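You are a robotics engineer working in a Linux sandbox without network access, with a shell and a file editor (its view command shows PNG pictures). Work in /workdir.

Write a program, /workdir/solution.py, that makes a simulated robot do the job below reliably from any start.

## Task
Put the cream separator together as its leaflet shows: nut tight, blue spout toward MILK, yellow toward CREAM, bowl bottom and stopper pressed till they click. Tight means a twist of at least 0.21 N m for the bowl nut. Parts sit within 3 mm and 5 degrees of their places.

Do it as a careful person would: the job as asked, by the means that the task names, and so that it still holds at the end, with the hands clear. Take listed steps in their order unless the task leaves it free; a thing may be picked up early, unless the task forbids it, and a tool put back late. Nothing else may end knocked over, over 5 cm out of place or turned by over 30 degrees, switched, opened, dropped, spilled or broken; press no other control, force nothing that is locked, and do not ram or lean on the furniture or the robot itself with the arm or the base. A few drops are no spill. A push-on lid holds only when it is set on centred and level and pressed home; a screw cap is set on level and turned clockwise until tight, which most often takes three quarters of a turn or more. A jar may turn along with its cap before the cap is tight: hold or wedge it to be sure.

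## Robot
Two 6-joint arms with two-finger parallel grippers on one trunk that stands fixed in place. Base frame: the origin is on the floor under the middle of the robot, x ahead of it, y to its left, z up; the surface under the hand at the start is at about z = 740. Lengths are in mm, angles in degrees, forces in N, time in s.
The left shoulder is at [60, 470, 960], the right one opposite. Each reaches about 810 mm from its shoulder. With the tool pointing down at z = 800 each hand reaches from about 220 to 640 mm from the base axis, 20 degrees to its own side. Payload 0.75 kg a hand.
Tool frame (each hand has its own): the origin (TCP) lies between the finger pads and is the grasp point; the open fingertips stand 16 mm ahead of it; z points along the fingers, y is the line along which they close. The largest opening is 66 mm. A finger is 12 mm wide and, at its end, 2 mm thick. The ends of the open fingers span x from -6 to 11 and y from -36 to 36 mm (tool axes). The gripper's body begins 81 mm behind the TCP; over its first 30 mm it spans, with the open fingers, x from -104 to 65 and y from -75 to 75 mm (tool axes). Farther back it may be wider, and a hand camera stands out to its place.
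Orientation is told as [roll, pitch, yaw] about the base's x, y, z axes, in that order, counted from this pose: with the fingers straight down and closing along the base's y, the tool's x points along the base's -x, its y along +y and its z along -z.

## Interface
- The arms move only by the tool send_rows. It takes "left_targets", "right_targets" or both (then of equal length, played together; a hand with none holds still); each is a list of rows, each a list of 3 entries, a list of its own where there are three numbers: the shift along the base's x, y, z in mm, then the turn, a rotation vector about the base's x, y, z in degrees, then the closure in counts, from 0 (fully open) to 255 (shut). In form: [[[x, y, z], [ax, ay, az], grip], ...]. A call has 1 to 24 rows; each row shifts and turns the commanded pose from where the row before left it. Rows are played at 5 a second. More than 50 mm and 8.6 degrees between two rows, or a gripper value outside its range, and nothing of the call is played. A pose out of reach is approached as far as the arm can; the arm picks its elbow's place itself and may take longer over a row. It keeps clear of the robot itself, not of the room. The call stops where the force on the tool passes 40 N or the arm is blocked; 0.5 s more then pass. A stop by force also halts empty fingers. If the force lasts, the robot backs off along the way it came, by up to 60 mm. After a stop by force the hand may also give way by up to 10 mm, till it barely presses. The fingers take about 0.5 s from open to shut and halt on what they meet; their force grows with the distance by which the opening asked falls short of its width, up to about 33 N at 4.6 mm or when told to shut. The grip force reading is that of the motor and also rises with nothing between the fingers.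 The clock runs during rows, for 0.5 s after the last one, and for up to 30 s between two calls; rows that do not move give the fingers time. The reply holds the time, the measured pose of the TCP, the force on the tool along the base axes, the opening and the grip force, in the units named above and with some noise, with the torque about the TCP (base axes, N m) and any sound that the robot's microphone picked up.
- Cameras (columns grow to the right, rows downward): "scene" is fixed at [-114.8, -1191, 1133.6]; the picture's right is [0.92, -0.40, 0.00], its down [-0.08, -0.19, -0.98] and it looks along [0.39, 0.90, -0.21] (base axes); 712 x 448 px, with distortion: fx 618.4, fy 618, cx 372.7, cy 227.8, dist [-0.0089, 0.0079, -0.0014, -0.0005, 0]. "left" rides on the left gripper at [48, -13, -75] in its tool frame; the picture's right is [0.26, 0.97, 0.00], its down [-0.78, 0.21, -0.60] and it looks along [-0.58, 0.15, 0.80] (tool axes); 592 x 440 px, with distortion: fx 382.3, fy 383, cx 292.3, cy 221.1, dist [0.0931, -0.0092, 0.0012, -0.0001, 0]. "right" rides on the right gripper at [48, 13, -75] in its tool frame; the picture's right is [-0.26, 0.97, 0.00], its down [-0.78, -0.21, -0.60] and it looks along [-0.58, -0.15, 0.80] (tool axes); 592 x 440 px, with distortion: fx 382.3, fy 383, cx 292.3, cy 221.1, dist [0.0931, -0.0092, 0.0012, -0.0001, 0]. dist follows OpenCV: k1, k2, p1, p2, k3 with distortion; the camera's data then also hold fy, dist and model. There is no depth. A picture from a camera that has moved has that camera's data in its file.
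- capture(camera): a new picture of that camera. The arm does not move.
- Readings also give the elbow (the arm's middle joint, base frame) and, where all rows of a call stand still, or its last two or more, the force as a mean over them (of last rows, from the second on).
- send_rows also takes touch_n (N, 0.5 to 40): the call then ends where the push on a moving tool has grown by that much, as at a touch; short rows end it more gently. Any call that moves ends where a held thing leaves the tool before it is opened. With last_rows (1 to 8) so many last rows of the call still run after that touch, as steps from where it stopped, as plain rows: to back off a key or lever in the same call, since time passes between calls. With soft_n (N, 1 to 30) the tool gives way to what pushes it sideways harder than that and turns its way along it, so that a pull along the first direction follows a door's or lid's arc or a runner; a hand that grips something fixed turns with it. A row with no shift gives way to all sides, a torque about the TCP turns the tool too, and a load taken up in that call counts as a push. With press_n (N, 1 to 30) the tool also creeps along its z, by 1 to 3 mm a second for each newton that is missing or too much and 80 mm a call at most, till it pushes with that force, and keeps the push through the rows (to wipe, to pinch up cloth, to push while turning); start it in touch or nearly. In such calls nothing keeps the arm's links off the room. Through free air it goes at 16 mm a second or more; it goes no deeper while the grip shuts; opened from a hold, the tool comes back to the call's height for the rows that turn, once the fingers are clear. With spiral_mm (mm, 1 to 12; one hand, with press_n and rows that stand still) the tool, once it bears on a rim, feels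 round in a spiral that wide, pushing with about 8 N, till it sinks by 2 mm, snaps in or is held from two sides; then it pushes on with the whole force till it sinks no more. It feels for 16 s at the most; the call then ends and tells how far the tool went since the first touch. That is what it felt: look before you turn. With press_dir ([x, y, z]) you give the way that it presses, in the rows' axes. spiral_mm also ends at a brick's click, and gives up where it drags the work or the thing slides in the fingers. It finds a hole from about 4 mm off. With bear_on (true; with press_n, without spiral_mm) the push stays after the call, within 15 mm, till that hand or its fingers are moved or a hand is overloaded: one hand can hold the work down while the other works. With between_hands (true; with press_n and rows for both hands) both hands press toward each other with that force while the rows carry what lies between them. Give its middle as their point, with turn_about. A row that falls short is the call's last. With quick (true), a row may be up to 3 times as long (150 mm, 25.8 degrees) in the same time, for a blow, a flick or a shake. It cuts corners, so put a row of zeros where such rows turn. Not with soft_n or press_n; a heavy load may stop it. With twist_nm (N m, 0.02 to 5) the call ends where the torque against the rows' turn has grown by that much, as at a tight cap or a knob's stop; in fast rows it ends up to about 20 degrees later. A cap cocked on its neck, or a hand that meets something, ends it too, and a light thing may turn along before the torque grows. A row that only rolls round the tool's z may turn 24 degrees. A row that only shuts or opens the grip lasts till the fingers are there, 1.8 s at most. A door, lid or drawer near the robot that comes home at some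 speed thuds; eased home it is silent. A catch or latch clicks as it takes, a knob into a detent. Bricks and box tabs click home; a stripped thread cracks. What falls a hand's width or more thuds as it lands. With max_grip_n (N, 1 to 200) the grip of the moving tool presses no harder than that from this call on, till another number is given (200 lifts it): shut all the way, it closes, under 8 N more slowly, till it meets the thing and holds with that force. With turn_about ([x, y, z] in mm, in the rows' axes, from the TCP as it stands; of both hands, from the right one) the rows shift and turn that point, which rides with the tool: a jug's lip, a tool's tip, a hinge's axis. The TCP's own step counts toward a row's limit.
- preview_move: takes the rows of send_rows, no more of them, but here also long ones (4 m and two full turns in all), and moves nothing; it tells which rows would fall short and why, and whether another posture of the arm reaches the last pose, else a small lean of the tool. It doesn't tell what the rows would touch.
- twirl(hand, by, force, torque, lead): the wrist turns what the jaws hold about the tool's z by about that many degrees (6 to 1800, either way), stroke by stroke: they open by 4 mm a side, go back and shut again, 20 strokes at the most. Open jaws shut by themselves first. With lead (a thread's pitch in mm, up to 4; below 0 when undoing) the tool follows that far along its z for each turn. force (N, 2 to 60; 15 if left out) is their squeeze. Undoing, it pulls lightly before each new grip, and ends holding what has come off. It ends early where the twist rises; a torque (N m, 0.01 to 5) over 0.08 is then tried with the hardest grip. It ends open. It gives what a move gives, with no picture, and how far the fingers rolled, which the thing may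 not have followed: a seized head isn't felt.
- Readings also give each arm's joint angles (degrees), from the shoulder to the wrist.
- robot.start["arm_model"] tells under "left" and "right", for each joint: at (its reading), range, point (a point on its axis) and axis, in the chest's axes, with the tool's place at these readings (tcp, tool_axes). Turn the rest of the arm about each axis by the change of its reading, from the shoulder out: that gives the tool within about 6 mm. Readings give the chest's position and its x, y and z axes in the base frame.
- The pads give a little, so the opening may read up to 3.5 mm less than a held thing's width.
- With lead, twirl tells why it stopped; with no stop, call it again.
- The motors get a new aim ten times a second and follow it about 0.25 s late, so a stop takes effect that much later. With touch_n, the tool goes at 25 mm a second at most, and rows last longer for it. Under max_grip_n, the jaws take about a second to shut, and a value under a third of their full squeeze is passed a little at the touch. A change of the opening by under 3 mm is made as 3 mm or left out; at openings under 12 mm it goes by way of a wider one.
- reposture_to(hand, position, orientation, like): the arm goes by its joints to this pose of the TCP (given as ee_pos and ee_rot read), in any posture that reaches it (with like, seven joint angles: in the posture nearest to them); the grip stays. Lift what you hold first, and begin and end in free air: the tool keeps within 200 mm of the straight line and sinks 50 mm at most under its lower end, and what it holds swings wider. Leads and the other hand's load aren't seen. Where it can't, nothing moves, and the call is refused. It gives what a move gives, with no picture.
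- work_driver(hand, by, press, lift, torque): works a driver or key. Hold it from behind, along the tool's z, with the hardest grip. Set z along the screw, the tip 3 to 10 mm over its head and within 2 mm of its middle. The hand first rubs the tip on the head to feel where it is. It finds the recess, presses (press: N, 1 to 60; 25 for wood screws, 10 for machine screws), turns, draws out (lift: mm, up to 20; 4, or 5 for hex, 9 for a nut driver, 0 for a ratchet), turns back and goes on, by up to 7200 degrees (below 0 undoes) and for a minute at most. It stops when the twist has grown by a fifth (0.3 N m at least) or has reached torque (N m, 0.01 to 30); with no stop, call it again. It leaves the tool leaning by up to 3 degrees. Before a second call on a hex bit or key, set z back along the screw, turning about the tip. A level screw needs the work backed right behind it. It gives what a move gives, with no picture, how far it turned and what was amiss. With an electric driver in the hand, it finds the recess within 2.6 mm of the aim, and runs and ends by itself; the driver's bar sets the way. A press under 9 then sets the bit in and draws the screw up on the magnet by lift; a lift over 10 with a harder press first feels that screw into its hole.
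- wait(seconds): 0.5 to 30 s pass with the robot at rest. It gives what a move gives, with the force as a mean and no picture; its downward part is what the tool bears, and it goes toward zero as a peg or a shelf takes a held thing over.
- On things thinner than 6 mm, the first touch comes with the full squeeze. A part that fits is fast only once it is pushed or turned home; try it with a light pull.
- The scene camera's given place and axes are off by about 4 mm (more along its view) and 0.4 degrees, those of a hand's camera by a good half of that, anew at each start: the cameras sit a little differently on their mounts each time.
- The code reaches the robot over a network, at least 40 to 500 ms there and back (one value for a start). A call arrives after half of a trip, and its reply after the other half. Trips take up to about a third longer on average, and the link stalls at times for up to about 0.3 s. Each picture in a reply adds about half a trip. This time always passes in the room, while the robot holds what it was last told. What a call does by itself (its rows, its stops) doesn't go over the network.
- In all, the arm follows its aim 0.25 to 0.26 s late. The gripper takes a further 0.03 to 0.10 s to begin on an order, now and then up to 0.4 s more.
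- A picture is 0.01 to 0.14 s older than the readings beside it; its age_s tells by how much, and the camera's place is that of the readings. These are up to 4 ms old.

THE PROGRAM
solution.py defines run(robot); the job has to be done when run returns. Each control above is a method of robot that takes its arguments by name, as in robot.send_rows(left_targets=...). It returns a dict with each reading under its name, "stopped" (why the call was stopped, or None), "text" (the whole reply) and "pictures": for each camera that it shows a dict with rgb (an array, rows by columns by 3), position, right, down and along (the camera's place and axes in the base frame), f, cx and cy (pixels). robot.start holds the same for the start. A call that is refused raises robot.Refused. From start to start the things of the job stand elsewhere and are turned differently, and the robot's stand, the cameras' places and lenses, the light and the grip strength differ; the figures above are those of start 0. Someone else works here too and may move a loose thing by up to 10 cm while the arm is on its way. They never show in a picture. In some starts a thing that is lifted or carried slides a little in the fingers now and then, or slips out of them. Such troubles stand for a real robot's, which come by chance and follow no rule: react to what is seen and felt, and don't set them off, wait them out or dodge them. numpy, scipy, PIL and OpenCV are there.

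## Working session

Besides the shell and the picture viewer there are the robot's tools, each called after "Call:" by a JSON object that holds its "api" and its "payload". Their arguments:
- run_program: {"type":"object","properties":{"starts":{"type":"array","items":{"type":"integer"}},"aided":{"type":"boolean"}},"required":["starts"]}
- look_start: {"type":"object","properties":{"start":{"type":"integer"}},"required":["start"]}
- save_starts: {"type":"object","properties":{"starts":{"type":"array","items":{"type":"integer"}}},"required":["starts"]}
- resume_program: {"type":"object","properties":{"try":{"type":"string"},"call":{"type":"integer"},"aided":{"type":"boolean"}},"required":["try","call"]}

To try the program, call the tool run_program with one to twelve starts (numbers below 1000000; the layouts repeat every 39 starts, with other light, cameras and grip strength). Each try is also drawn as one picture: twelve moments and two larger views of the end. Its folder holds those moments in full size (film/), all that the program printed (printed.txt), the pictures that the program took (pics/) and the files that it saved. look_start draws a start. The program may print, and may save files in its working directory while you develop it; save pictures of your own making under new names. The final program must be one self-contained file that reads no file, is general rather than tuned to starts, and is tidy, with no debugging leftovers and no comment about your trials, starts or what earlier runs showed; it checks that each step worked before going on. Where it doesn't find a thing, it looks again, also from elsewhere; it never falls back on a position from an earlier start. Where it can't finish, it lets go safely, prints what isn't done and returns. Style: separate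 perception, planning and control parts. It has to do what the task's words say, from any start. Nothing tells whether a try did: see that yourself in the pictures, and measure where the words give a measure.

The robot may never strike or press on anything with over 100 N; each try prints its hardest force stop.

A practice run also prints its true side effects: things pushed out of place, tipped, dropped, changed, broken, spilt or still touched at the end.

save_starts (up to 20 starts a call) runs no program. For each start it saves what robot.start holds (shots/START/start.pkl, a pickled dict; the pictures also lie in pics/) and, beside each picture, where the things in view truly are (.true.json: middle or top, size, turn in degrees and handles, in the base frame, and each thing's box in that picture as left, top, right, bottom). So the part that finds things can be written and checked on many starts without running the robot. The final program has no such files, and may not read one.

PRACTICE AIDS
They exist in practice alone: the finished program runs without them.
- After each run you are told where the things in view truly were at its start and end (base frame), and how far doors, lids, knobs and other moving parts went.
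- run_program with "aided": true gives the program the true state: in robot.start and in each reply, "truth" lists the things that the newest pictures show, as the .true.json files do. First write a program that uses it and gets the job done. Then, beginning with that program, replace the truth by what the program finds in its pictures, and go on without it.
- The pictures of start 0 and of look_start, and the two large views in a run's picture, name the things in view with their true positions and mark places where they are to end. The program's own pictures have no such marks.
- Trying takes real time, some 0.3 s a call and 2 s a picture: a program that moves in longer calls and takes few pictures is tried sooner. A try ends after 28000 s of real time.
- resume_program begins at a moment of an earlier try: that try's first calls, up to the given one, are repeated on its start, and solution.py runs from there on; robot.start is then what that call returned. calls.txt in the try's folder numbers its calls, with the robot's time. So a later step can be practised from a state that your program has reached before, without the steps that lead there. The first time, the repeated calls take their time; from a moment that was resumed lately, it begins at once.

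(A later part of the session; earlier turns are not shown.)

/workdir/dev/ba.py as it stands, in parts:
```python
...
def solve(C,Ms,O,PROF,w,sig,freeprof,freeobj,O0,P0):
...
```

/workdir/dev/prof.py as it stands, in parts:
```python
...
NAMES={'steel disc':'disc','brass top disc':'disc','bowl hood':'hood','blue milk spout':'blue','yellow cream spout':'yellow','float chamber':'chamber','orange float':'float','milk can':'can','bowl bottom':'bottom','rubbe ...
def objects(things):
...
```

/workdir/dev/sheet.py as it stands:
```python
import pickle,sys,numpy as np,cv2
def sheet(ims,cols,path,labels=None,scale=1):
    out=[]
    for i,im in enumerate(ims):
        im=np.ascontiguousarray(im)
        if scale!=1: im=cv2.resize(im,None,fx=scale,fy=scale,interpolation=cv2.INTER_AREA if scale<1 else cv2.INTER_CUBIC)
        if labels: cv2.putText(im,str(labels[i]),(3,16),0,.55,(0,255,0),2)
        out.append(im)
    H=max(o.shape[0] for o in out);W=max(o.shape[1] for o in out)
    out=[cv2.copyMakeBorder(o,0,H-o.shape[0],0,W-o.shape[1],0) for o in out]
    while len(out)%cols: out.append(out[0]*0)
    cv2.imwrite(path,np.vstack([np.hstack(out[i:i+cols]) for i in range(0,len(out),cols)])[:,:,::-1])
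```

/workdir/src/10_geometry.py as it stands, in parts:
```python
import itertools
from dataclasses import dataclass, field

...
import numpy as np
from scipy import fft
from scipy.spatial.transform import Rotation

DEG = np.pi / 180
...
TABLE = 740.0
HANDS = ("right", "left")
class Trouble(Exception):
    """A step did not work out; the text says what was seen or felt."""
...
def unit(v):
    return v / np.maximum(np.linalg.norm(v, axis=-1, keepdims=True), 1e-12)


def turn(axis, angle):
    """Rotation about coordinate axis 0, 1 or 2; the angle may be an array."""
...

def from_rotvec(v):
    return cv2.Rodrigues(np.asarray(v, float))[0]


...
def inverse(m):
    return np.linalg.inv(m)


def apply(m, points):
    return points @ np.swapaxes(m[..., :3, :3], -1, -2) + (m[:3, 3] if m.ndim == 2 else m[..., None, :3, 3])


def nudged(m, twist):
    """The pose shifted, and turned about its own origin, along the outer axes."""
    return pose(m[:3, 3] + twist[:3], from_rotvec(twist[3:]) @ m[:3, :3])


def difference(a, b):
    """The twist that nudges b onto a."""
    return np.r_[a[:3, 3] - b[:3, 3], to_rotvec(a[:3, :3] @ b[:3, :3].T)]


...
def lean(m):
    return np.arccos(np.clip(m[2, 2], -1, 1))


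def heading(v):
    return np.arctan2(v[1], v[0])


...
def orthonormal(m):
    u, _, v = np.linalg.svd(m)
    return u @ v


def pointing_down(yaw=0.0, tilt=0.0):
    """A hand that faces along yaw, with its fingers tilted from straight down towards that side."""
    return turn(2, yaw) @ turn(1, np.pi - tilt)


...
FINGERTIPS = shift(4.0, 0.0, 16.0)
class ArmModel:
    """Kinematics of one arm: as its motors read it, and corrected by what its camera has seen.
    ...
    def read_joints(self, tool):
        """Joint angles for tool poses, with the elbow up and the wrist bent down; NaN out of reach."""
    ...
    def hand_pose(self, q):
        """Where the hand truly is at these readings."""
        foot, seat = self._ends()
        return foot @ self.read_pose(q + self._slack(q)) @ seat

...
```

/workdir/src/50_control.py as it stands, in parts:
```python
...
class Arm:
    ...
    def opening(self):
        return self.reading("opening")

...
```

```bash
cd /workdir; python - <<'E'
import re
p='src/10_geometry.py'; s=open(p).read()
s=s.replace('''def from_rotvec(v):
    return cv2.Rodrigues(np.asarray(v, float))[0]
''','''def from_rotvec(v):
    return Rotation.from_rotvec(v).as_matrix()
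''')
s=s.replace('''    """The pose shifted, and turned about its own origin, along the outer axes."""
    return pose(m[:3, 3] + twist[:3], from_rotvec(twist[3:]) @ m[:3, :3])
''','''    """The pose shifted, and turned about its own origin, along the outer axes; the twist may be a stack."""
    twist = np.asarray(twist, float)
    moved = np.tile(m, twist.shape[:-1] + (1, 1))
    moved[..., :3, :3] = from_rotvec(twist[..., 3:]) @ m[:3, :3]
    moved[..., :3, 3] += twist[..., :3]
    return moved


def twist_grid(x=0, y=0, z=0, about_x=0, about_y=0, about_z=0):
    """All twists that combine the given values."""
    return np.stack(np.meshgrid(x, y, z, about_x, about_y, about_z), axis=-1).reshape(-1, 6).astype(float)


def steps(reach, step):
    return np.arange(-round(reach / step), round(reach / step) + 1) * step
''')
s=s.replace("from scipy import fft\n","from scipy import fft, ndimage, special\n")
open(p,'w').write(s)
E
cat > src/15_shapes.py <<'E'


# ======================================================================================
# The parts' shapes
# ======================================================================================

def top_edges(block):
    """The two long edges and the outer end of a block's top."""
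    x0, x1, y0, y1, _, top0, top1 = block
    corners = [(x0, y0, top0), (x1, y0, top1), (x1, y1, top1), (x0, y1, top0)]
    return list(zip(corners, corners[1:]))


class Shape:
    """A body of revolution about z, with blocks that stand out from it.

    The outline runs (radius, height) up the inside and down the outside. Soft corners show no edge in a picture.
    A block is (from x, to x, from y, to y, bottom, top at the first x, top at the second x).
    """

    def __init__(self, outline=(), soft=(), blocks=(), edges=()):
        self.outline = np.array(list(outline) + list(outline[:1]), float).reshape(-1, 2)
        self.rims = [corner for corner in outline if corner[0] > 0 and corner not in soft]
        self.blocks = list(blocks)
        self.edges = np.array(list(edges) + [e for block in blocks for e in top_edges(block)], float)
        self.radius = max([r for r, _ in outline] + [np.hypot(b[1], b[3]) for b in blocks], default=0.0)
        self.height = max([z for _, z in outline] + [b[5] for b in blocks], default=0.0)

    def hides(self, points, eye):
        """Whether the round body lies between each point and the eye."""
        ray = unit(eye - points)
        start, run = self.outline[:-1], np.diff(self.outline, axis=0)
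        flat = run[:, 1] == 0
        aa, ab, bb = ((u[:, :2] * v[:, :2]).sum(1, keepdims=True)
                      for u, v in ((ray, ray), (ray, points), (points, points)))
        slope = run[:, 0] / np.where(flat, 1, run[:, 1])
        radius, growth = start[:, 0] + slope * (points[:, 2:] - start[:, 1]), slope * ray[:, 2:]
        a, b, c = aa - growth ** 2, ab - radius * growth, bb - radius ** 2
        with np.errstate(all="ignore"):
            t = (start[:, 1] - points[:, 2:]) / ray[:, 2:]
            share = (np.sqrt(aa * t * t + 2 * ab * t + bb) - start[:, 0]) / run[:, 0]
            hit = flat & (t > 0.6) & (share > 0) & (share < 1)
            root = np.sqrt(b * b - a * c)
            for t in ((root - b) / a, (-root - b) / a):
                share = (points[:, 2:] + t * ray[:, 2:] - start[:, 1]) / run[:, 1]
                hit |= ~flat & (t > 0.6) & (share > 0) & (share < 1) & (root > 0.5 * np.abs(a))
        return hit.any(axis=1)

    def contour(self, eye, step, rims=True, edges=True):
        """Points and directions, about a step apart, of the edges that show from the eye."""
        points, directions, lines = [np.zeros((0, 3))], [np.zeros((0, 3))], list(self.edges) if edges else []
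        if rims:
            for r, z in self.rims:
                angles = np.linspace(0, 2 * np.pi, max(12, int(2 * np.pi * r / step)), endpoint=False)
                points.append(np.c_[r * np.cos(angles), r * np.sin(angles), np.full(len(angles), z)])
                directions.append(np.c_[-np.sin(angles), np.cos(angles), 0 * angles])
            for (r0, z0), (r1, z1) in zip(self.outline, self.outline[1:]):
                if z0 - z1 > 2:
                    grazing = (r0 + (r1 - r0) * (eye[2] - z0) / (z1 - z0)) / max(np.hypot(*eye[:2]), 1e-6)
                    if abs(grazing) < 1:
                        lines += [apply(turn(2, heading(eye) + side * np.arccos(grazing)),
                                        np.array([[r0, 0, z0], [r1, 0, z1]])) for side in (-1, 1)]
        for a, b in lines:
            count = max(2, int(np.linalg.norm(b - a) / step))
            points.append(a + (np.arange(count)[:, None] + 0.5) / count * (b - a))
            directions.append(np.tile(unit(b - a), (count, 1)))
        points, directions = np.vstack(points), np.vstack(directions)
        seen = ~self.hides(points, eye)
        return points[seen], directions[seen]

    def distance(self, points):
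        """How far points are from the body; below zero inside it."""
        nearest = np.full(points.shape[:-1], np.inf)
        if len(self.outline):
            place = np.stack([np.hypot(points[..., 0], points[..., 1]), points[..., 2] + self.MARGIN])
            cells = np.clip(np.rint(place / self.CELL).astype(int).T, 0, np.array(self._field.shape) - 1).T
            nearest = self._field[cells[0], cells[1]] + np.abs(place - cells * self.CELL).max(axis=0)
        for x0, x1, y0, y1, bottom, *tops in self.blocks:
            corners = np.array([[x0, y0, bottom], [x1, y1, max(tops)]])
            beyond = np.maximum(corners.min(axis=0) - points, points - corners.max(axis=0))
            nearest = np.minimum(nearest, np.linalg.norm(np.maximum(beyond, 0), axis=-1)
                                 + np.minimum(beyond.max(axis=-1), 0))
        return nearest

    CELL, MARGIN = 0.25, 40.0

    @cached_property
    def _field(self):
        solid = np.zeros((int((self.radius + self.MARGIN) / self.CELL),
                          int((self.height + 2 * self.MARGIN) / self.CELL)), np.uint8)
        cv2.fillPoly(solid, [np.rint((self.outline[:, ::-1] + [self.MARGIN, 0]) / self.CELL).astype(np.int32)], 1)
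        return self.CELL * (ndimage.distance_transform_edt(1 - solid) - ndimage.distance_transform_edt(solid))


def spout_shape(height):
    return Shape([(51.5, height - 11), (45.8, height - 11), (45.8, height), (49.1, height), (50.1, height - 7),
                  (54.9, height - 7), (54.9, 0), (51.5, 0)],
                 blocks=[(55, 102, -11, 11, height - 35, height - 15, height - 20)])


SHAPES = {
    "base": Shape([(0, 83), (3, 83), (5.7, 78.8), (5.7, 68.9), (11.9, 68.9), (11.9, 66), (48, 66), (50.1, 61.7),
                   (50.1, 57.9), (55.9, 57.9), (55.9, 51.9), (49.9, 51.9), (49.9, 8), (59.9, 8), (59.9, 0), (0, 0)],
                  soft=[(50.1, 61.7)], blocks=[(60, 78, -12, 12, 0, 6, 6), (-60, -78, -12, 12, 0, 6, 6)]),
    "bottom": Shape([(0, 92), (4.9, 92), (5.8, 89), (5.8, 76.2), (8, 76.2), (9.9, 72), (9.9, 35), (13.5, 35),
                     (13.5, 19), (35.8, 19), (37.7, 16), (37.7, 8), (43, 8), (43, 0), (0, 0)]),
    "ring": Shape([(38.3, 0), (38.3, 4.8), (43.4, 4.8), (43.4, 0)]),
    "disc": Shape([(10.4, 14), (10.4, 22), (13.5, 22), (13.5, 14), (17, 14), (32.9, 0), (30.8, 0)]),
    "hood": Shape([(10.6, 57), (10.6, 65), (18, 65), (18, 54.3), (41.9, 33.9), (41.9, 0), (38.6, 0), (38.6, 31)]),
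    "nut": Shape([(6.1, 0), (6.1, 14), (15.8, 14), (15.8, 0)]),
    "blue": spout_shape(65),
    "yellow": spout_shape(53),
    "chamber": Shape([(4.7, 0), (4.7, 12.9), (25.4, 12.9), (25.4, 39), (27.1, 39), (28.5, 12.9), (55, 12.9), (55, 0)]),
    "float": Shape([(0, 24), (5.9, 24), (5.9, 9.7), (22, 9.7), (22, 0), (0, 0)]),
    "can": Shape([(6.4, 0), (6.4, 26.5), (8.9, 29.8), (11, 29.8), (11, 15.8), (39.9, 15.8), (62.4, 41), (62.4, 78),
                  (64.9, 78), (64.9, 42.9), (42.6, 15.4), (34.1, 11), (34.1, 0)],
                 soft=[(62.4, 41), (64.9, 42.9), (42.6, 15.4)]),
    "stopper": Shape([(0, 88), (10, 88), (10, 68), (4, 68), (4, 18), (11, 18), (11, 14), (6, 14), (6, 4), (3.5, 0),
                      (0, 0)]),
    "holder": Shape([(6.6, 0), (6.6, 22), (24, 22), (24, 0)]),
    "rest": Shape(blocks=[(-52, 52, y - 4, y + 4, 0, 9, 9) for y in (-26, 26)]),
}


def finger_shape(opening):
    """The fingers' edges that stand out against the background, in the hand frame."""
    edges = np.array([[(5.4, 2.9, -1.5), (11.8, 15.9, -32.7)], [(2.9, 0, 0), (-4.1, -0.1, -0.3)],
                      [(-5.7, 0.2, -3), (-24.5, 5.4, -55)]]) + [0, opening / 2, 0]
    return Shape(edges=[edge * [1, side, 1] for side in (-1, 1) for edge in edges])


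def finger_corners(opening):
    """For each finger, the corners of its tip and of its root, in the hand frame."""
    tip = [(-4.6, 0, 0), (4.6, 0, 0), (4.6, 2, 0), (-4.6, 2, 0)]
    root = [(-26.7, 6, -61), (18.6, 0, -66), (18.6, 29.8, -66), (-26.7, 25, -61)]
    return np.array([(np.array([tip, root]) + [0, opening / 2, 0]) * [1, side, 1] for side in (-1, 1)])
E
sed -i 's/^from dataclasses import dataclass, field/from dataclasses import dataclass, field\nfrom functools import cached_property/' src/10_geometry.py
cat > src/20_pictures.py <<'E'


# ======================================================================================
# Perception: one picture
# ======================================================================================

def camera_pose(data):
    return pose(data["position"], orthonormal(np.array([data["right"], data["down"], data["along"]]).T))


def sample(image, pixels):
    """The image's values at places between its pixels."""
    flat = np.nan_to_num(pixels.reshape(-1, 2)).astype(np.float32)
    sheet = np.resize(flat, (len(flat) // 1024 + 1, 1024, 2))
    values = cv2.remap(image, sheet, None, cv2.INTER_LINEAR, borderMode=cv2.BORDER_CONSTANT)
    return values.reshape(-1, *image.shape[2:])[:len(flat)].reshape(*pixels.shape[:-1], *image.shape[2:])


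def grain(tone, usable, blur):
    """Per pixel: how clear an edge is there, up to 1, times the cosine and sine of twice its normal's angle."""
    dx, dy = cv2.Sobel(tone, -1, 1, 0) / 8, cv2.Sobel(tone, -1, 0, 1) / 8
    tensor = np.dstack([(dx * dx - dy * dy).sum(2), 2 * (dx * dy).sum(2)])
    tensor *= (usable / (np.linalg.norm(tensor, axis=2) + 25))[..., None]
    return cv2.GaussianBlur(tensor, (0, 0), blur)


class Camera:
    """A hand camera: its lens, its place as the robot tells it, and its true place in the hand frame."""

    def __init__(self, model, data, tool):
        self.model = model
        self.focal, self.centre = np.array([data["f"], data["fy"]]), np.array([data["cx"], data["cy"]])
        self.distortion = data["dist"]
        self.told = inverse(tool) @ camera_pose(data)
        self.mount = inverse(FINGERTIPS) @ self.told

    def pixels(self, points):
        """Where points of the camera's frame show in the picture."""
        k1, k2, p1, p2, _ = self.distortion
        depth = np.maximum(points[..., 2], 1.0)
        x, y = points[..., 0] / depth, points[..., 1] / depth
        r = np.minimum(x * x + y * y, 3)
        k = 1 + k1 * r + k2 * r * r
        return np.stack([x * k + 2 * p1 * x * y + p2 * (r + 2 * x * x),
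                         y * k + 2 * p2 * x * y + p1 * (r + 2 * y * y)], axis=-1) * self.focal + self.centre

    def find_mount(self, pictures):
        """Sets the camera's place by the fingers, in the mean of pictures that were taken with one opening."""
        mean = Picture(self, np.mean([p.rgb for p in pictures], axis=0), pictures[0].q, None)
        hand, fingers = self.model.hand_pose(mean.q), finger_shape(pictures[0].opening)
        found = mean.fit(fingers, hand, np.r_[3, 3, 3, np.full(3, 0.3 * DEG)], twist_grid(*[steps(8, 1)] * 3))
        if found is None or found.support < 0.5:
            raise Trouble("a hand camera doesn't show its fingers")
        self.mount = inverse(found.relative)


@dataclass
class Sighting:
    """A shape's pose as one picture shows it, with the weight of that along the base frame's axes."""
    camera: Camera
    q: np.ndarray
    relative: np.ndarray
    weight: np.ndarray
    support: float
    share: float

    @property
    def in_hand(self):
        return self.camera.mount @ self.relative

    @property
    def pose(self):
        return self.camera.model.hand_pose(self.q) @ self.in_hand


class Picture:
    def __init__(self, camera, rgb, q, opening):
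        self.camera, self.rgb, self.q, self.opening = camera, rgb.astype(np.float32), q, opening
        self.tone = cv2.GaussianBlur(16 * np.sqrt(self.rgb + 8), (0, 0), 0.7)

    @classmethod
    def read(cls, camera, data, opening):
        q = camera.model.read_joints(camera_pose(data) @ inverse(camera.told))
        return cls(camera, data["rgb"], q, opening)

    @property
    def eye(self):
        return self.camera.model.hand_pose(self.q) @ self.camera.mount

    @cached_property
    def usable(self):
        """1 where neither the fingers nor the picture's border are."""
        mask = np.ones(self.rgb.shape[:2], np.uint8)
        if self.opening is not None:
            for tip, root in apply(inverse(self.camera.mount), finger_corners(self.opening)):
                corners = np.concatenate([tip + (root - tip) * s for s in np.linspace(0, 1, 12)])
                pixels = self.camera.pixels(corners[corners[:, 2] > 8])
                cv2.fillConvexPoly(mask, cv2.convexHull(np.rint(pixels).astype(np.int32)), 0)
        return cv2.erode(mask, np.ones((7, 7)), borderValue=0).astype(np.float32)

    @cached_property
    def grain(self):
        return grain(self.tone, self.usable, 1.2)

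    def pixels(self, points):
        return self.camera.pixels(apply(inverse(self.eye), points))

    def shows(self, points, others=()):
        """Which points are in the picture and not behind a finger or one of the other things."""
        eye = self.eye[:3, 3]
        seen = sample(self.usable, self.pixels(points)) > 0.5
        for other in others:
            if seen.any():
                local = inverse(other.pose)
                seen[seen] = ~other.shape.hides(apply(local, points[seen]), apply(local, eye))
        return seen

    def _trace(self, points, directions, relative):
        """Pixels and edge normals of a contour, for one or many poses in the camera's frame."""
        pixels = self.camera.pixels(apply(relative, points))
        along = unit(self.camera.pixels(apply(relative, points + 0.2 * directions)) - pixels)
        return pixels, along[..., ::-1] * [1, -1]

    def agreement(self, points, directions, poses):
        """For each pose, how well the picture's edges run along the contour."""
        pixels, normals = self._trace(points, directions, inverse(self.eye) @ poses)
        field = sample(self.grain, pixels)
        x, y = normals[..., 0], normals[..., 1]
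        return (field[..., 0] * (x * x - y * y) + field[..., 1] * 2 * x * y).mean(axis=-1)

    def _edges(self, pixels, normals, window):
        """The offset along each normal, and the clearness, of the best edge within the window."""
        offsets = np.arange(-window - 1, window + 1.01, 0.5)
        line, along = pixels[:, None] + offsets[:, None] * normals[:, None], normals[:, None, ::-1] * [1, -1]
        left, middle, right = (sample(self.tone, line + k * along) for k in (-1, 0, 1))
        profile = (left + middle + right) / 3
        slope = np.linalg.norm(profile[:, 2:] - profile[:, :-2], axis=2)
        before, here, after = slope[:, :-2], slope[:, 1:-1], slope[:, 2:]
        sideways = np.linalg.norm(right - left, axis=2)[:, 2:-2] / 2
        clear = ((here >= after) & (here > before)) * here ** 2 / (here ** 2 + 4 * sideways ** 2 + 36)
        best = np.arange(len(pixels)), (clear * np.exp(-2 * (offsets[2:-2] / window) ** 2)).argmax(axis=1)
        peak = 0.25 * (before - after)[best] / np.minimum((before - 2 * here + after)[best], -1e-6)
        return offsets[2:-2][best[1]] + np.clip(peak, -0.5, 0.5), clear[best]

    def contour(self, shape, at, spacing, others=None, **which):
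        """The shape's contour with points some pixels apart, and the share of it that the picture shows."""
        eye = apply(inverse(at), self.eye[:3, 3])
        step = spacing * np.linalg.norm(eye - [0, 0, shape.height / 2]) / self.camera.focal[0]
        points, directions = shape.contour(eye, step, **which)
        seen = self.shows(apply(at, points), others or ())
        if others is None:
            return points, directions, seen.mean()
        return points[seen], directions[seen], seen.mean()

    def fit(self, shape, guess, spread, tries=None, others=(), **which):
        """Lays a shape's contour on the picture's edges, from the best of the tried twists of the guess.

        The spread says how far the truth may be from that. Returns None where too little is in view.
        """
        if tries is not None:
            points, directions, _ = self.contour(shape, guess, 9, **which)
            poses = nudged(guess, tries)
            guess = poses[np.concatenate([self.agreement(points, directions, part)
                                          for part in np.array_split(poses, len(poses) // 500 + 1)]).argmax()]
        at, eye = guess, self.eye
        prior = np.diag(1 / np.square(spread))
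        for windows in ((4, 4, 3), (3, 2.5, 2.5)):
            points, directions, share = self.contour(shape, at, 3, others, **which)
            if len(points) < 12:
                return None
            for window in windows:
                relative = inverse(eye) @ at
                pixels, normals = self._trace(points, directions, relative)
                offsets, clear = self._edges(pixels, normals, window)
                seen = apply(relative, points)
                scaled = normals * self.camera.focal / seen[:, 2:]
                push = np.c_[scaled, -(scaled * seen[:, :2]).sum(1) / seen[:, 2]] @ eye[:3, :3].T
                rows = np.c_[push, np.cross(points @ at[:3, :3].T, push)]
                trust = clear / (1 + (offsets / (0.22 * window)) ** 2)
                weight = rows.T @ (trust[:, None] * rows)
                pull = rows.T @ (trust * offsets) - prior @ difference(at, guess)
                at = nudged(at, np.linalg.solve(weight + prior, pull))
        support = float(np.mean(clear / (1 + (offsets / 0.9) ** 4)))
        return Sighting(self.camera, self.q, inverse(eye) @ at, weight, support, share)

    def colour(self, points):
        """The median colour at those of the points that the picture shows, or None."""
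        points = points[self.shows(points)]
        return np.median(sample(self.rgb, self.pixels(points)), axis=0) if len(points) > 2 else None


class Plan:
    """A picture redrawn as its camera would see it if it looked straight down: level circles are round in it."""

    SIZE = 448

    def __init__(self, picture):
        eye = picture.eye
        self.eye, self.height = eye[:3, 3], eye[2, 3] - TABLE
        self.cell = self.height / 260
        middle = self.eye[:2] + eye[:2, 2] * self.height / max(-eye[2, 2], 0.5)
        self.corner = middle - self.cell * self.SIZE / 2
        self.cells = np.dstack(np.meshgrid(*[np.arange(self.SIZE)] * 2)).astype(np.float32)
        pixels = picture.pixels(np.dstack([self.corner + self.cell * self.cells, np.full([self.SIZE] * 2, TABLE)]))
        self.tone = sample(picture.tone, pixels)
        self.usable = sample(picture.usable, pixels)
        field = grain(self.tone, self.usable, 0.8)
        across, down = np.meshgrid(*[2 * np.pi * fft.fftfreq(self.SIZE)] * 2)
        self.wave = np.hypot(across, down).astype(np.float32)
        self.spectrum = (fft.fft2(field[..., 0] + 1j * field[..., 1])
                         * np.exp(-2j * np.arctan2(down, across))).astype(np.complex64)

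    def at_height(self, image, z):
        """An image of the plan, sampled where the points at height z above the table's cells show."""
        eye, scale = (self.eye[:2] - self.corner) / self.cell, self.height / (self.height - z)
        return sample(image, eye + (self.cells - eye) * scale)

    def circle(self, radius, z):
        """For each cell: how well the edges run along a circle at that height above it."""
        phase = np.arange(0, 4.5, 0.002) * radius * self.height / (self.height - z) / self.cell
        kernel = special.jv(2, phase).astype(np.float32)[np.rint(self.wave / 0.002).astype(int)]
        return self.at_height(np.ascontiguousarray(-fft.ifft2(self.spectrum * kernel).real), z)

    def peaks(self, score, least, count):
        """The places of a score's highest peaks."""
        rows, columns = np.nonzero((score == cv2.dilate(score, np.ones((15, 15)))) & (score > least))
        best = np.argsort(-score[rows, columns])[:count]
        return self.corner + self.cell * np.c_[columns, rows][best]
E
cat > dev/lib.py <<'E'
import sys,glob,pickle,json,time
sys.path.insert(0,'/workdir/dev')
from sheet import sheet
from prof import NAMES, objects
for f in sorted(glob.glob('/workdir/src/*.py')):
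    exec(compile(open(f).read(),f,'exec'))
np.set_printoptions(precision=2,suppress=True,linewidth=220)
def truth(s):
    T={}
    for f in glob.glob(f'/workdir/shots/{s%39}/pics/*.true.json'):
        for t in json.load(open(f))['things']: T[(t['name'],tuple(t['centre']))]=t
    return list(T.values())
def read_pose(st,h):
    return pose(st[h+'_ee_pos'],Rotation.from_euler('xyz',st[h+'_ee_rot'],degrees=True).as_matrix())@pointing_down()
def load(path):
    L=pickle.load(open(path,'rb')); st=L['start']; cams={}
    for h in HANDS:
        cams[h]=Camera(ArmModel(st['arm_model'][h],np.array(st['chest position'])),st['pictures'][h],read_pose(st,h))
    P=[Picture.read(cams[e['cam']],e['pic'],e['state'][e['cam']+'_opening']) for e in L['log'] if 'pic' in e]
    return L,cams,P
def draw(p,items,s=1,mask=False):
    im=p.rgb.astype(np.uint8)
    if mask: im=im.copy(); im[p.usable==0,2]=120
    im=cv2.resize(im,None,fx=s,fy=s,interpolation=cv2.INTER_CUBIC)
    for it in items:
        shape,at=it[:2]; col=it[2] if len(it)>2 else (0,255,255)
        X,_,_=p.contour(shape,at,4,())
        for u,v in (p.pixels(apply(at,X))+.5)*s-.5: cv2.circle(im,(int(round(u)),int(round(v))),1 if s>2 else 0,col,-1)
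    return im[::-1,::-1]
E
cat > dev/t1.py <<'E'
from lib import *
ims=[]
for s in (39,40,44,47,52,55,59,63):
    L,cams,P=load(f'runs/007_start{s}/log.pkl')
    for h,c in cams.items():
        m0=c.mount.copy(); t=time.time(); ps=[p for p in P if p.camera is c]
        out=[]
        for sub in (ps[:3],ps[3:],ps):
            c.mount=m0; c.find_mount(sub); out.append(difference(c.mount,m0)/[1,1,1,DEG,DEG,DEG])
        print(s,h,*out,round(time.time()-t,2))
        if s in(39,59): ims.append(draw(ps[1],[],mask=True))
sheet(ims,2,'pics/a.png')
E
python dev/t1.py
```

```text
39 right [ 0.96 -2.52 -1.5   0.01 -0.01 -0.03] [ 0.97 -2.49 -1.45  0.02 -0.03 -0.01] [ 0.97 -2.48 -1.45  0.02 -0.02 -0.  ] 0.25
39 left [-0.75  1.87  0.18 -0.24 -0.1  -0.06] [-0.7   1.91  0.17 -0.23 -0.13 -0.05] [-0.74  1.88  0.18 -0.24 -0.11 -0.05] 0.22
40 right [ 0.13  0.26 -1.85  0.08  0.07  0.21] [ 0.15  0.22 -1.86  0.06  0.06  0.19] [ 0.14  0.24 -1.86  0.07  0.07  0.2 ] 0.21
40 left [-0.08  1.81 -0.28 -0.13 -0.04  0.08] [-0.08  1.83 -0.29 -0.12 -0.04  0.08] [-0.08  1.82 -0.28 -0.12 -0.04  0.08] 0.21
44 right [ 0.99 -0.67  0.72 -0.05 -0.07  0.17] [ 0.97 -0.77  0.68 -0.07 -0.05  0.11] [ 0.97 -0.73  0.7  -0.06 -0.05  0.13] 0.21
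44 left [ 2.91 -0.59  2.16 -0.14  0.16  0.07] [ 2.91 -0.58  2.16 -0.13  0.16  0.07] [ 2.9  -0.59  2.15 -0.13  0.16  0.07] 0.2
47 right [ 1.92 -1.05 -1.85  0.26 -0.11  0.23] [ 1.95 -1.05 -1.78  0.28 -0.14  0.21] [ 1.94 -1.05 -1.79  0.27 -0.13  0.22] 0.21
47 left [ 3.99 -1.69 -1.55  0.08  0.04 -0.27] [ 4.02 -1.65 -1.54  0.1   0.03 -0.26] [ 4.01 -1.67 -1.55  0.09  0.04 -0.26] 0.21
52 right [ 8.05  3.91 -5.32 -0.08  0.04 -0.18] [ 8.03  3.92 -5.35 -0.08  0.04 -0.16] [ 8.04  3.91 -5.34 -0.08  0.04 -0.17] 0.21
52 left [ 0.95 -2.45 -1.06 -0.24  0.02 -0.26] [ 0.96 -2.42 -1.08 -0.22  0.01 -0.25] [ 0.95 -2.44 -1.07 -0.23  0.02 -0.25] 0.21
55 right [ 0.95 -0.74 -0.84  0.03  0.2  -0.03] [ 0.97 -0.77 -0.83  0.02  0.19 -0.05] [ 0.96 -0.76 -0.83  0.03  0.19 -0.04] 0.22
55 left [-1.38 -2.38  1.82 -0.14  0.12 -0.06] [-1.38 -2.33  1.8  -0.13  0.14 -0.05] [-1.38 -2.35  1.81 -0.13  0.13 -0.05] 0.21
59 right [ 0.47  1.34 -0.91 -0.06 -0.07  0.08] [ 0.49  1.34 -0.87 -0.07 -0.09  0.08] [ 0.49  1.34 -0.88 -0.07 -0.08  0.08] 0.21
59 left [ 6.75  0.39 -5.87 -0.25 -0.05 -0.21] [ 6.74  0.45 -5.89 -0.23 -0.03 -0.2 ] [ 6.74  0.42 -5.88 -0.24 -0.04 -0.2 ] 0.21
63 right [ 1.55 -0.74  2.34  0.02  0.21 -0.12] [ 1.59 -0.76  2.37  0.02  0.16 -0.13] [ 1.58 -0.76  2.36  0.02  0.18 -0.13] 0.22
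63 left [-1.7  -2.1  -0.49 -0.1  -0.22 -0.35] [-1.62 -2.09 -0.39 -0.12 -0.29 -0.34] [-1.64 -2.12 -0.38 -0.13 -0.28 -0.35] 0.22
```

View /workdir/pics/a.png

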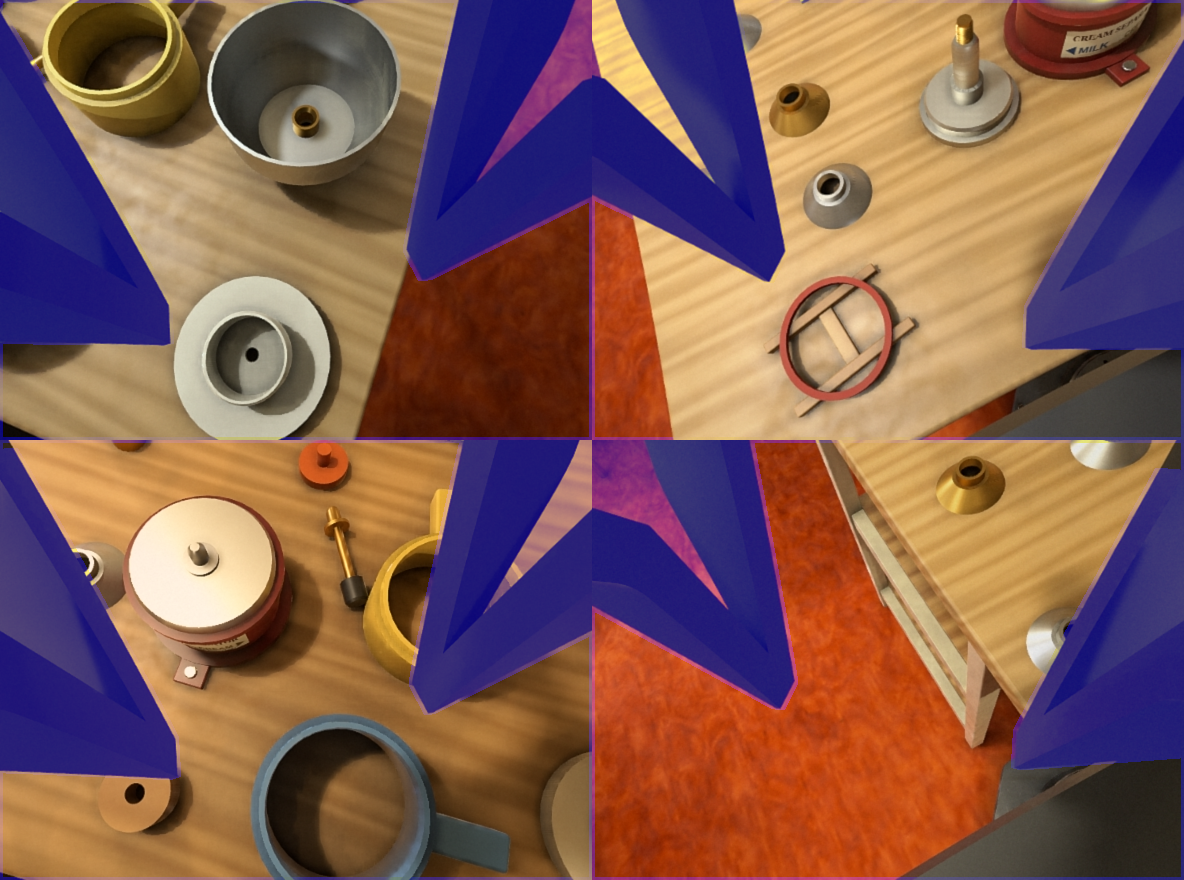

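```bash
cd /workdir; cat > dev/t1.py <<'E'
from lib import *
ims=[]
for s,h in ((52,'right'),(59,'left'),(47,'left'),(44,'right')):
    L,cams,P=load(f'runs/007_start{s}/log.pkl')
    c=cams[h]; ps=[p for p in P if p.camera is c]
    c.find_mount(ps)
    mean=Picture(c,np.mean([p.rgb for p in ps],0),ps[0].q,None)
    mean.rgb=np.clip(mean.rgb*1.8,0,255)
    ims.append(draw(mean,[(finger_shape(66),c.model.hand_pose(mean.q))]))
sheet(ims,2,'pics/a.png',scale=1.25)
E
python dev/t1.py
```

```text
(no output)
```

View /workdir/pics/a.png

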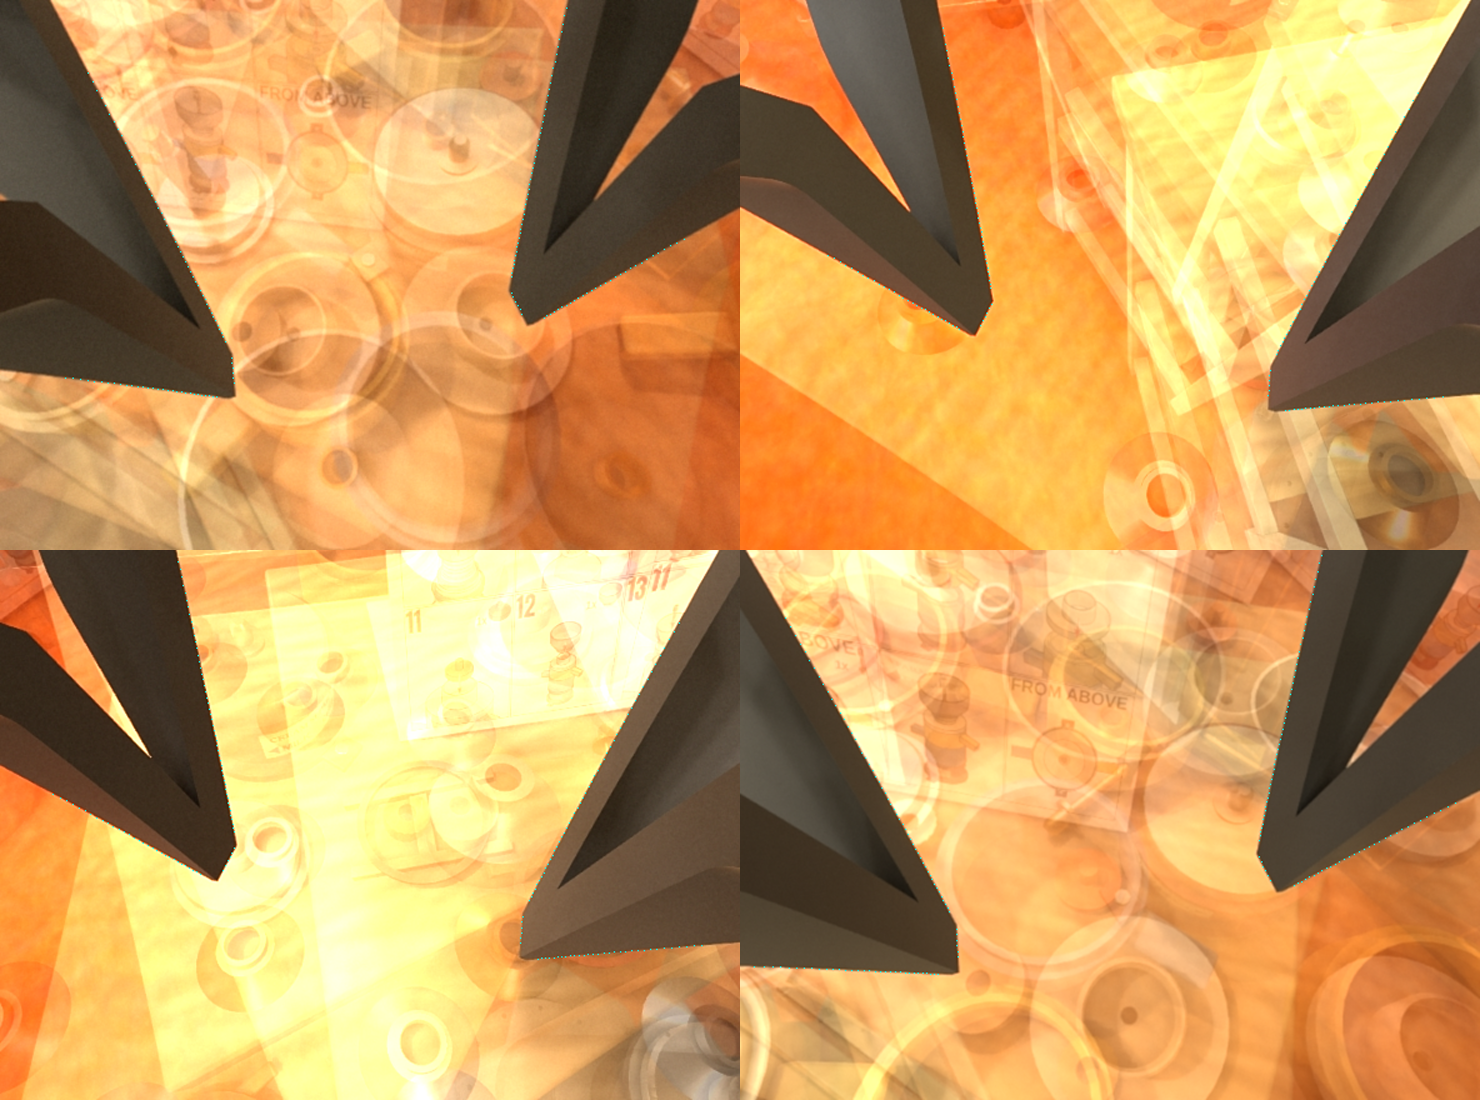

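```bash
cd /workdir; sed -i 's/twist_grid(\*\[steps(8, 1)\] \* 3))/twist_grid(*[steps(13, 1)] * 3))/; s/np.r_\[3, 3, 3, np.full(3, 0.3 \* DEG)\], twist/spread(3, 3, 0.3, 0.3), twist/' src/20_pictures.py
cat >> src/10_geometry.py <<'E'
E
python - <<'E'
p='/workdir/src/10_geometry.py'; s=open(p).read()
s=s.replace('''def steps(reach, step):''','''def spread(across, up, tilt, spin=0.001):
    """The size of a twist's six parts, from mm and degrees."""
    return np.array([across, across, up, tilt * DEG, tilt * DEG, spin * DEG])


def steps(reach, step):''')
open(p,'w').write(s)
E
cat > src/25_scene.py <<'E'


# ======================================================================================
# Perception: finding the parts
# ======================================================================================

@dataclass(frozen=True)
class Kind:
    """What a thing looks like: its clearest circles and a circle that shows its colour, as (radius, height)."""
    shape: Shape
    count: int
    circles: tuple
    paint: tuple
    foot: float = 0.0


KINDS = {
    "base": Kind(SHAPES["base"], 1, ((48, 66), (50.1, 57.9), (55.9, 57.9), (11.9, 68.9)), (53, 58)),
    "bowl bottom": Kind(SHAPES["bottom"], 1, ((35.8, 19), (37.7, 16), (43, 8), (43, 0)), (25, 19)),
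    "rubber ring": Kind(SHAPES["ring"], 1, ((38.3, 4.8), (43.4, 4.8)), (41, 4.9), foot=9.0),
    "steel disc": Kind(SHAPES["disc"], 3, ((32.9, 0), (13.5, 22), (10.4, 22)), (26, 6.3)),
    "brass disc": Kind(SHAPES["disc"], 1, ((32.9, 0), (13.5, 22), (10.4, 22)), (26, 6.3)),
    "hood": Kind(SHAPES["hood"], 1, ((41.9, 33.9), (18, 65), (10.6, 65)), (31, 43.5)),
    "nut": Kind(SHAPES["nut"], 1, ((15.8, 14), (6.1, 14)), (11, 14)),
    "blue spout": Kind(SHAPES["blue"], 1, ((45.8, 65), (49.1, 65), (54.9, 58)), (52.5, 58)),
    "yellow spout": Kind(SHAPES["yellow"], 1, ((45.8, 53), (49.1, 53), (54.9, 46)), (52.5, 46)),
    "float chamber": Kind(SHAPES["chamber"], 1, ((55, 12.9), (27.1, 39), (25.4, 39)), (42, 13)),
    "float": Kind(SHAPES["float"], 1, ((22, 9.7), (22, 0), (5.9, 24)), (15, 9.8)),
    "milk can": Kind(SHAPES["can"], 1, ((64.9, 78), (62.4, 78)), (25, 16)),
    "stopper holder": Kind(SHAPES["holder"], 1, ((24, 22), (6.6, 22)), (15, 22)),
}


def circle_points(radius, z):
    angles = np.linspace(0, 2 * np.pi, 24, endpoint=False)
    return np.c_[radius * np.cos(angles), radius * np.sin(angles), np.full(24, z)]
E
cat > dev/t2.py <<'E'
from lib import *
TN={'steel disc':'steel disc','brass top disc':'brass disc','bowl hood':'hood','blue milk spout':'blue spout','yellow cream spout':'yellow spout','float chamber':'float chamber','orange float':'float','milk can':'milk can','bowl bottom':'bowl bottom','rubber ring':'rubber ring','bowl nut':'nut','stopper holder':'stopper holder'}
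def true_places(s):
    out=[]
    for t in truth(s):
        if t['name'] in TN: out.append((TN[t['name']],objects([t])[0][1]))
    return out
if __name__=='__main__':
  rows=[]
  for s in (39,40,44,47,52,55,59,63):
    L,cams,P=load(f'runs/007_start{s}/log.pkl')
    for h,c in cams.items(): c.find_mount([p for p in P if p.camera is c])
    T=true_places(s); t0=time.time()
    for i,p in enumerate(P):
        plan=Plan(p)
        for name,k in KINDS.items():
            score=np.mean([plan.circle(*c) for c in k.circles],0)
            for xy in plan.peaks(score,0.15,k.count+2):
                sc=score[tuple(np.rint((xy-plan.corner)/plan.cell).astype(int)[::-1])]
                f=p.fit(k.shape,pose(np.r_[xy,TABLE+k.foot]),spread(5,8,3),edges=False)
                if f is None: continue
                col=p.colour(apply(f.pose,circle_points(*k.paint)))
                d=min([np.linalg.norm(f.pose[:2,3]-c[:2]) for n,c in T if n==name]+[999])
                dn=min([(np.linalg.norm(f.pose[:2,3]-c[:2]),n) for n,c in T])
                rows.append((s,i,name,sc,f.support,f.share,col,d,dn,f.pose[:3,3],lean(f.pose)/DEG))
    print(s,time.time()-t0)
  pickle.dump(rows,open('dev/rows.pkl','wb'))
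E
python dev/t2.py; cat > dev/t3.py <<'E'
from lib import *
import matplotlib; matplotlib.use('Agg'); import matplotlib.pyplot as plt
rows=pickle.load(open('dev/rows.pkl','rb'))
fig,ax=plt.subplots(4,4,figsize=(16,14))
for a,name in zip(ax.ravel(),KINDS):
    for r in rows:
        if r[2]==name and r[6] is not None:
            a.scatter(r[5],r[4],c=[r[6]/255],marker='o' if r[7]<35 else 'X',s=90,edgecolors='k' if r[7]<35 else 'm')
    a.set_title(name); a.set_xlim(0,1.05); a.set_ylim(0,1)
plt.tight_layout(); plt.savefig('pics/a.png',dpi=85)
E
python dev/t3.py
```

```text
39 7.786029577255249
40 8.301466703414917
44 8.31266713142395
47 8.20110011100769
52 8.396941900253296
55 8.142059326171875
59 8.113118648529053
63 7.909058570861816Traceback (most recent call last):
  File "/workdir/dev/t3.py", line 2, in <module>
    import matplotlib; matplotlib.use('Agg'); import matplotlib.pyplot as plt
    ^^^^^^^^^^^^^^^^^
ModuleNotFoundError: No module named 'matplotlib'
```

```bash
cd /workdir; cat > dev/t3.py <<'E'
from lib import *
rows=pickle.load(open('dev/rows.pkl','rb'))
ims=[]
for name in KINDS:
    im=np.full((330,330,3),200,np.uint8)
    for v in (.2,.4,.6,.8): cv2.line(im,(0,int(320-v*300)),(330,int(320-v*300)),(170,170,170))
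    for r in sorted(rows,key=lambda r:r[7]<35):
        if r[2]==name and r[6] is not None:
            c=(int(10+r[5]*300),int(320-r[4]*300)); col=tuple(int(v) for v in r[6])
            if r[7]<35: cv2.circle(im,c,6,col,-1); cv2.circle(im,c,6,(0,0,0),1)
            else: cv2.rectangle(im,(c[0]-3,c[1]-3),(c[0]+3,c[1]+3),col,-1)
    cv2.rectangle(im,(0,0),(329,329),(0,0,0)); ims.append(im)
sheet(ims,4,'pics/a.png',labels=list(KINDS))
E
python dev/t3.py
```

```text
(no output)
```

View /workdir/pics/a.png

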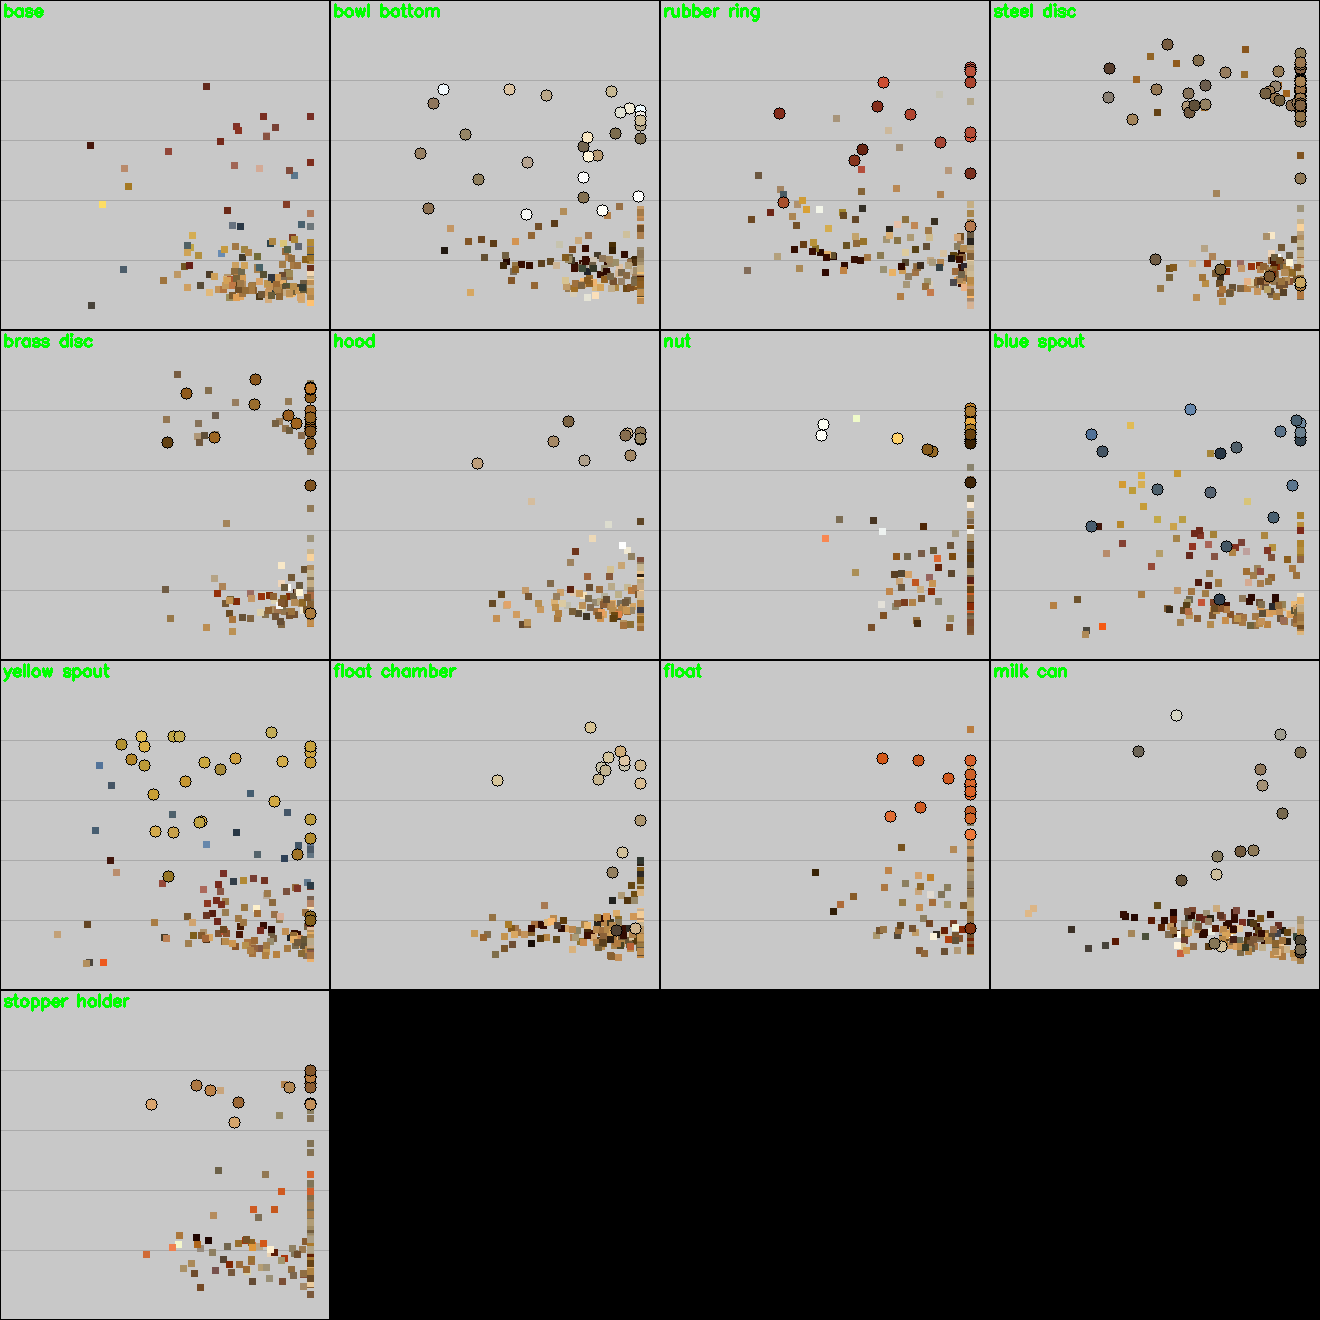

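```bash
cd /workdir; cat > dev/t4.py <<'E'
from t2 import *
rows=[r for r in pickle.load(open('dev/rows.pkl','rb')) if r[6] is not None and r[4]>.55]
for s in range(39):
    st=pickle.load(open(f'shots/{s}/start.pkl','rb')); T=true_places(s)
    for h in HANDS:
        c=Camera(ArmModel(st['arm_model'][h],np.array(st['chest position'])),st['pictures'][h],read_pose(st,h))
        p=Picture.read(c,st['pictures'][h],66.); c.find_mount([p]); plan=Plan(p)
        for name,k in KINDS.items():
            score=np.mean([plan.circle(*c) for c in k.circles],0)
            for xy in plan.peaks(score,0.25,k.count+1):
                f=p.fit(k.shape,pose(np.r_[xy,TABLE+k.foot]),spread(5,8,3),edges=False)
                if f is None or f.support<.55: continue
                col=p.colour(apply(f.pose,circle_points(*k.paint)))
                d=min([np.linalg.norm(f.pose[:2,3]-c[:2]) for n,c in T if n==name]+[999])
                if col is not None: rows.append((s,h,name,0,f.support,f.share,col,d))
pickle.dump(rows,open('dev/rows2.pkl','wb'))
for name in KINDS:
    C=np.array([r[6] for r in rows if r[2]==name and (r[7]<40 or name=='base')])
    q=lambda v: np.percentile(v,[0,10,50,90,100])
    print(f'{name:15s}',len(C),'g/r',q(C[:,1]/C[:,0]),'b/r',q(C[:,2]/C[:,0]),'r',q(C[:,0]))
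E
python dev/t4.py
```

```text
base            43 g/r [0.34 0.38 0.48 0.58 0.84] b/r [0.18 0.27 0.35 0.48 0.83] r [ 70.39  93.89 120.41 141.45 187.41]
bowl bottom     26 g/r [0.82 0.85 0.92 1.   1.05] b/r [0.63 0.65 0.75 0.97 1.07] r [115.75 134.46 212.   247.32 254.67]
rubber ring     32 g/r [0.34 0.38 0.42 0.45 0.46] b/r [0.17 0.25 0.3  0.33 0.37] r [104.95 165.2  188.95 220.65 233.59]
steel disc      163 g/r [0.71 0.76 0.81 0.87 0.93] b/r [0.41 0.49 0.58 0.67 0.84] r [ 87.46 117.36 142.03 169.11 190.14]
brass disc      41 g/r [0.58 0.61 0.64 0.71 0.75] b/r [0.15 0.19 0.22 0.29 0.33] r [ 99.59 131.62 152.77 175.26 196.38]
hood            46 g/r [0.8  0.82 0.87 0.91 0.94] b/r [0.53 0.6  0.67 0.72 0.8 ] r [119.76 135.52 166.52 205.   209.78]
nut             38 g/r [0.57 0.64 0.71 1.   1.01] b/r [0.07 0.19 0.25 0.9  0.98] r [ 57.73 120.59 172.87 254.84 255.  ]
blue spout      19 g/r [1.13 1.19 1.33 1.37 1.45] b/r [1.2  1.33 1.59 1.74 1.89] r [ 40.95  65.56  81.1  108.03 126.48]
yellow spout    44 g/r [0.75 0.78 0.8  0.85 0.89] b/r [0.22 0.27 0.31 0.36 0.46] r [164.7  179.13 198.42 218.23 250.67]
float chamber   20 g/r [0.83 0.87 0.91 0.94 0.98] b/r [0.59 0.66 0.71 0.76 0.86] r [144.44 173.54 200.34 216.56 222.82]
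float           43 g/r [0.42 0.44 0.47 0.49 0.58] b/r [0.12 0.16 0.19 0.23 0.35] r [166.2  190.07 208.56 233.13 243.6 ]
milk can        10 g/r [0.74 0.76 0.88 0.98 1.  ] b/r [0.41 0.43 0.67 0.9  0.92] r [104.94 109.49 138.23 169.86 213.91]
stopper holder  15 g/r [0.66 0.66 0.73 0.77 0.78] b/r [0.33 0.34 0.43 0.5  0.51] r [132.21 139.97 179.57 213.02 217.14]
```

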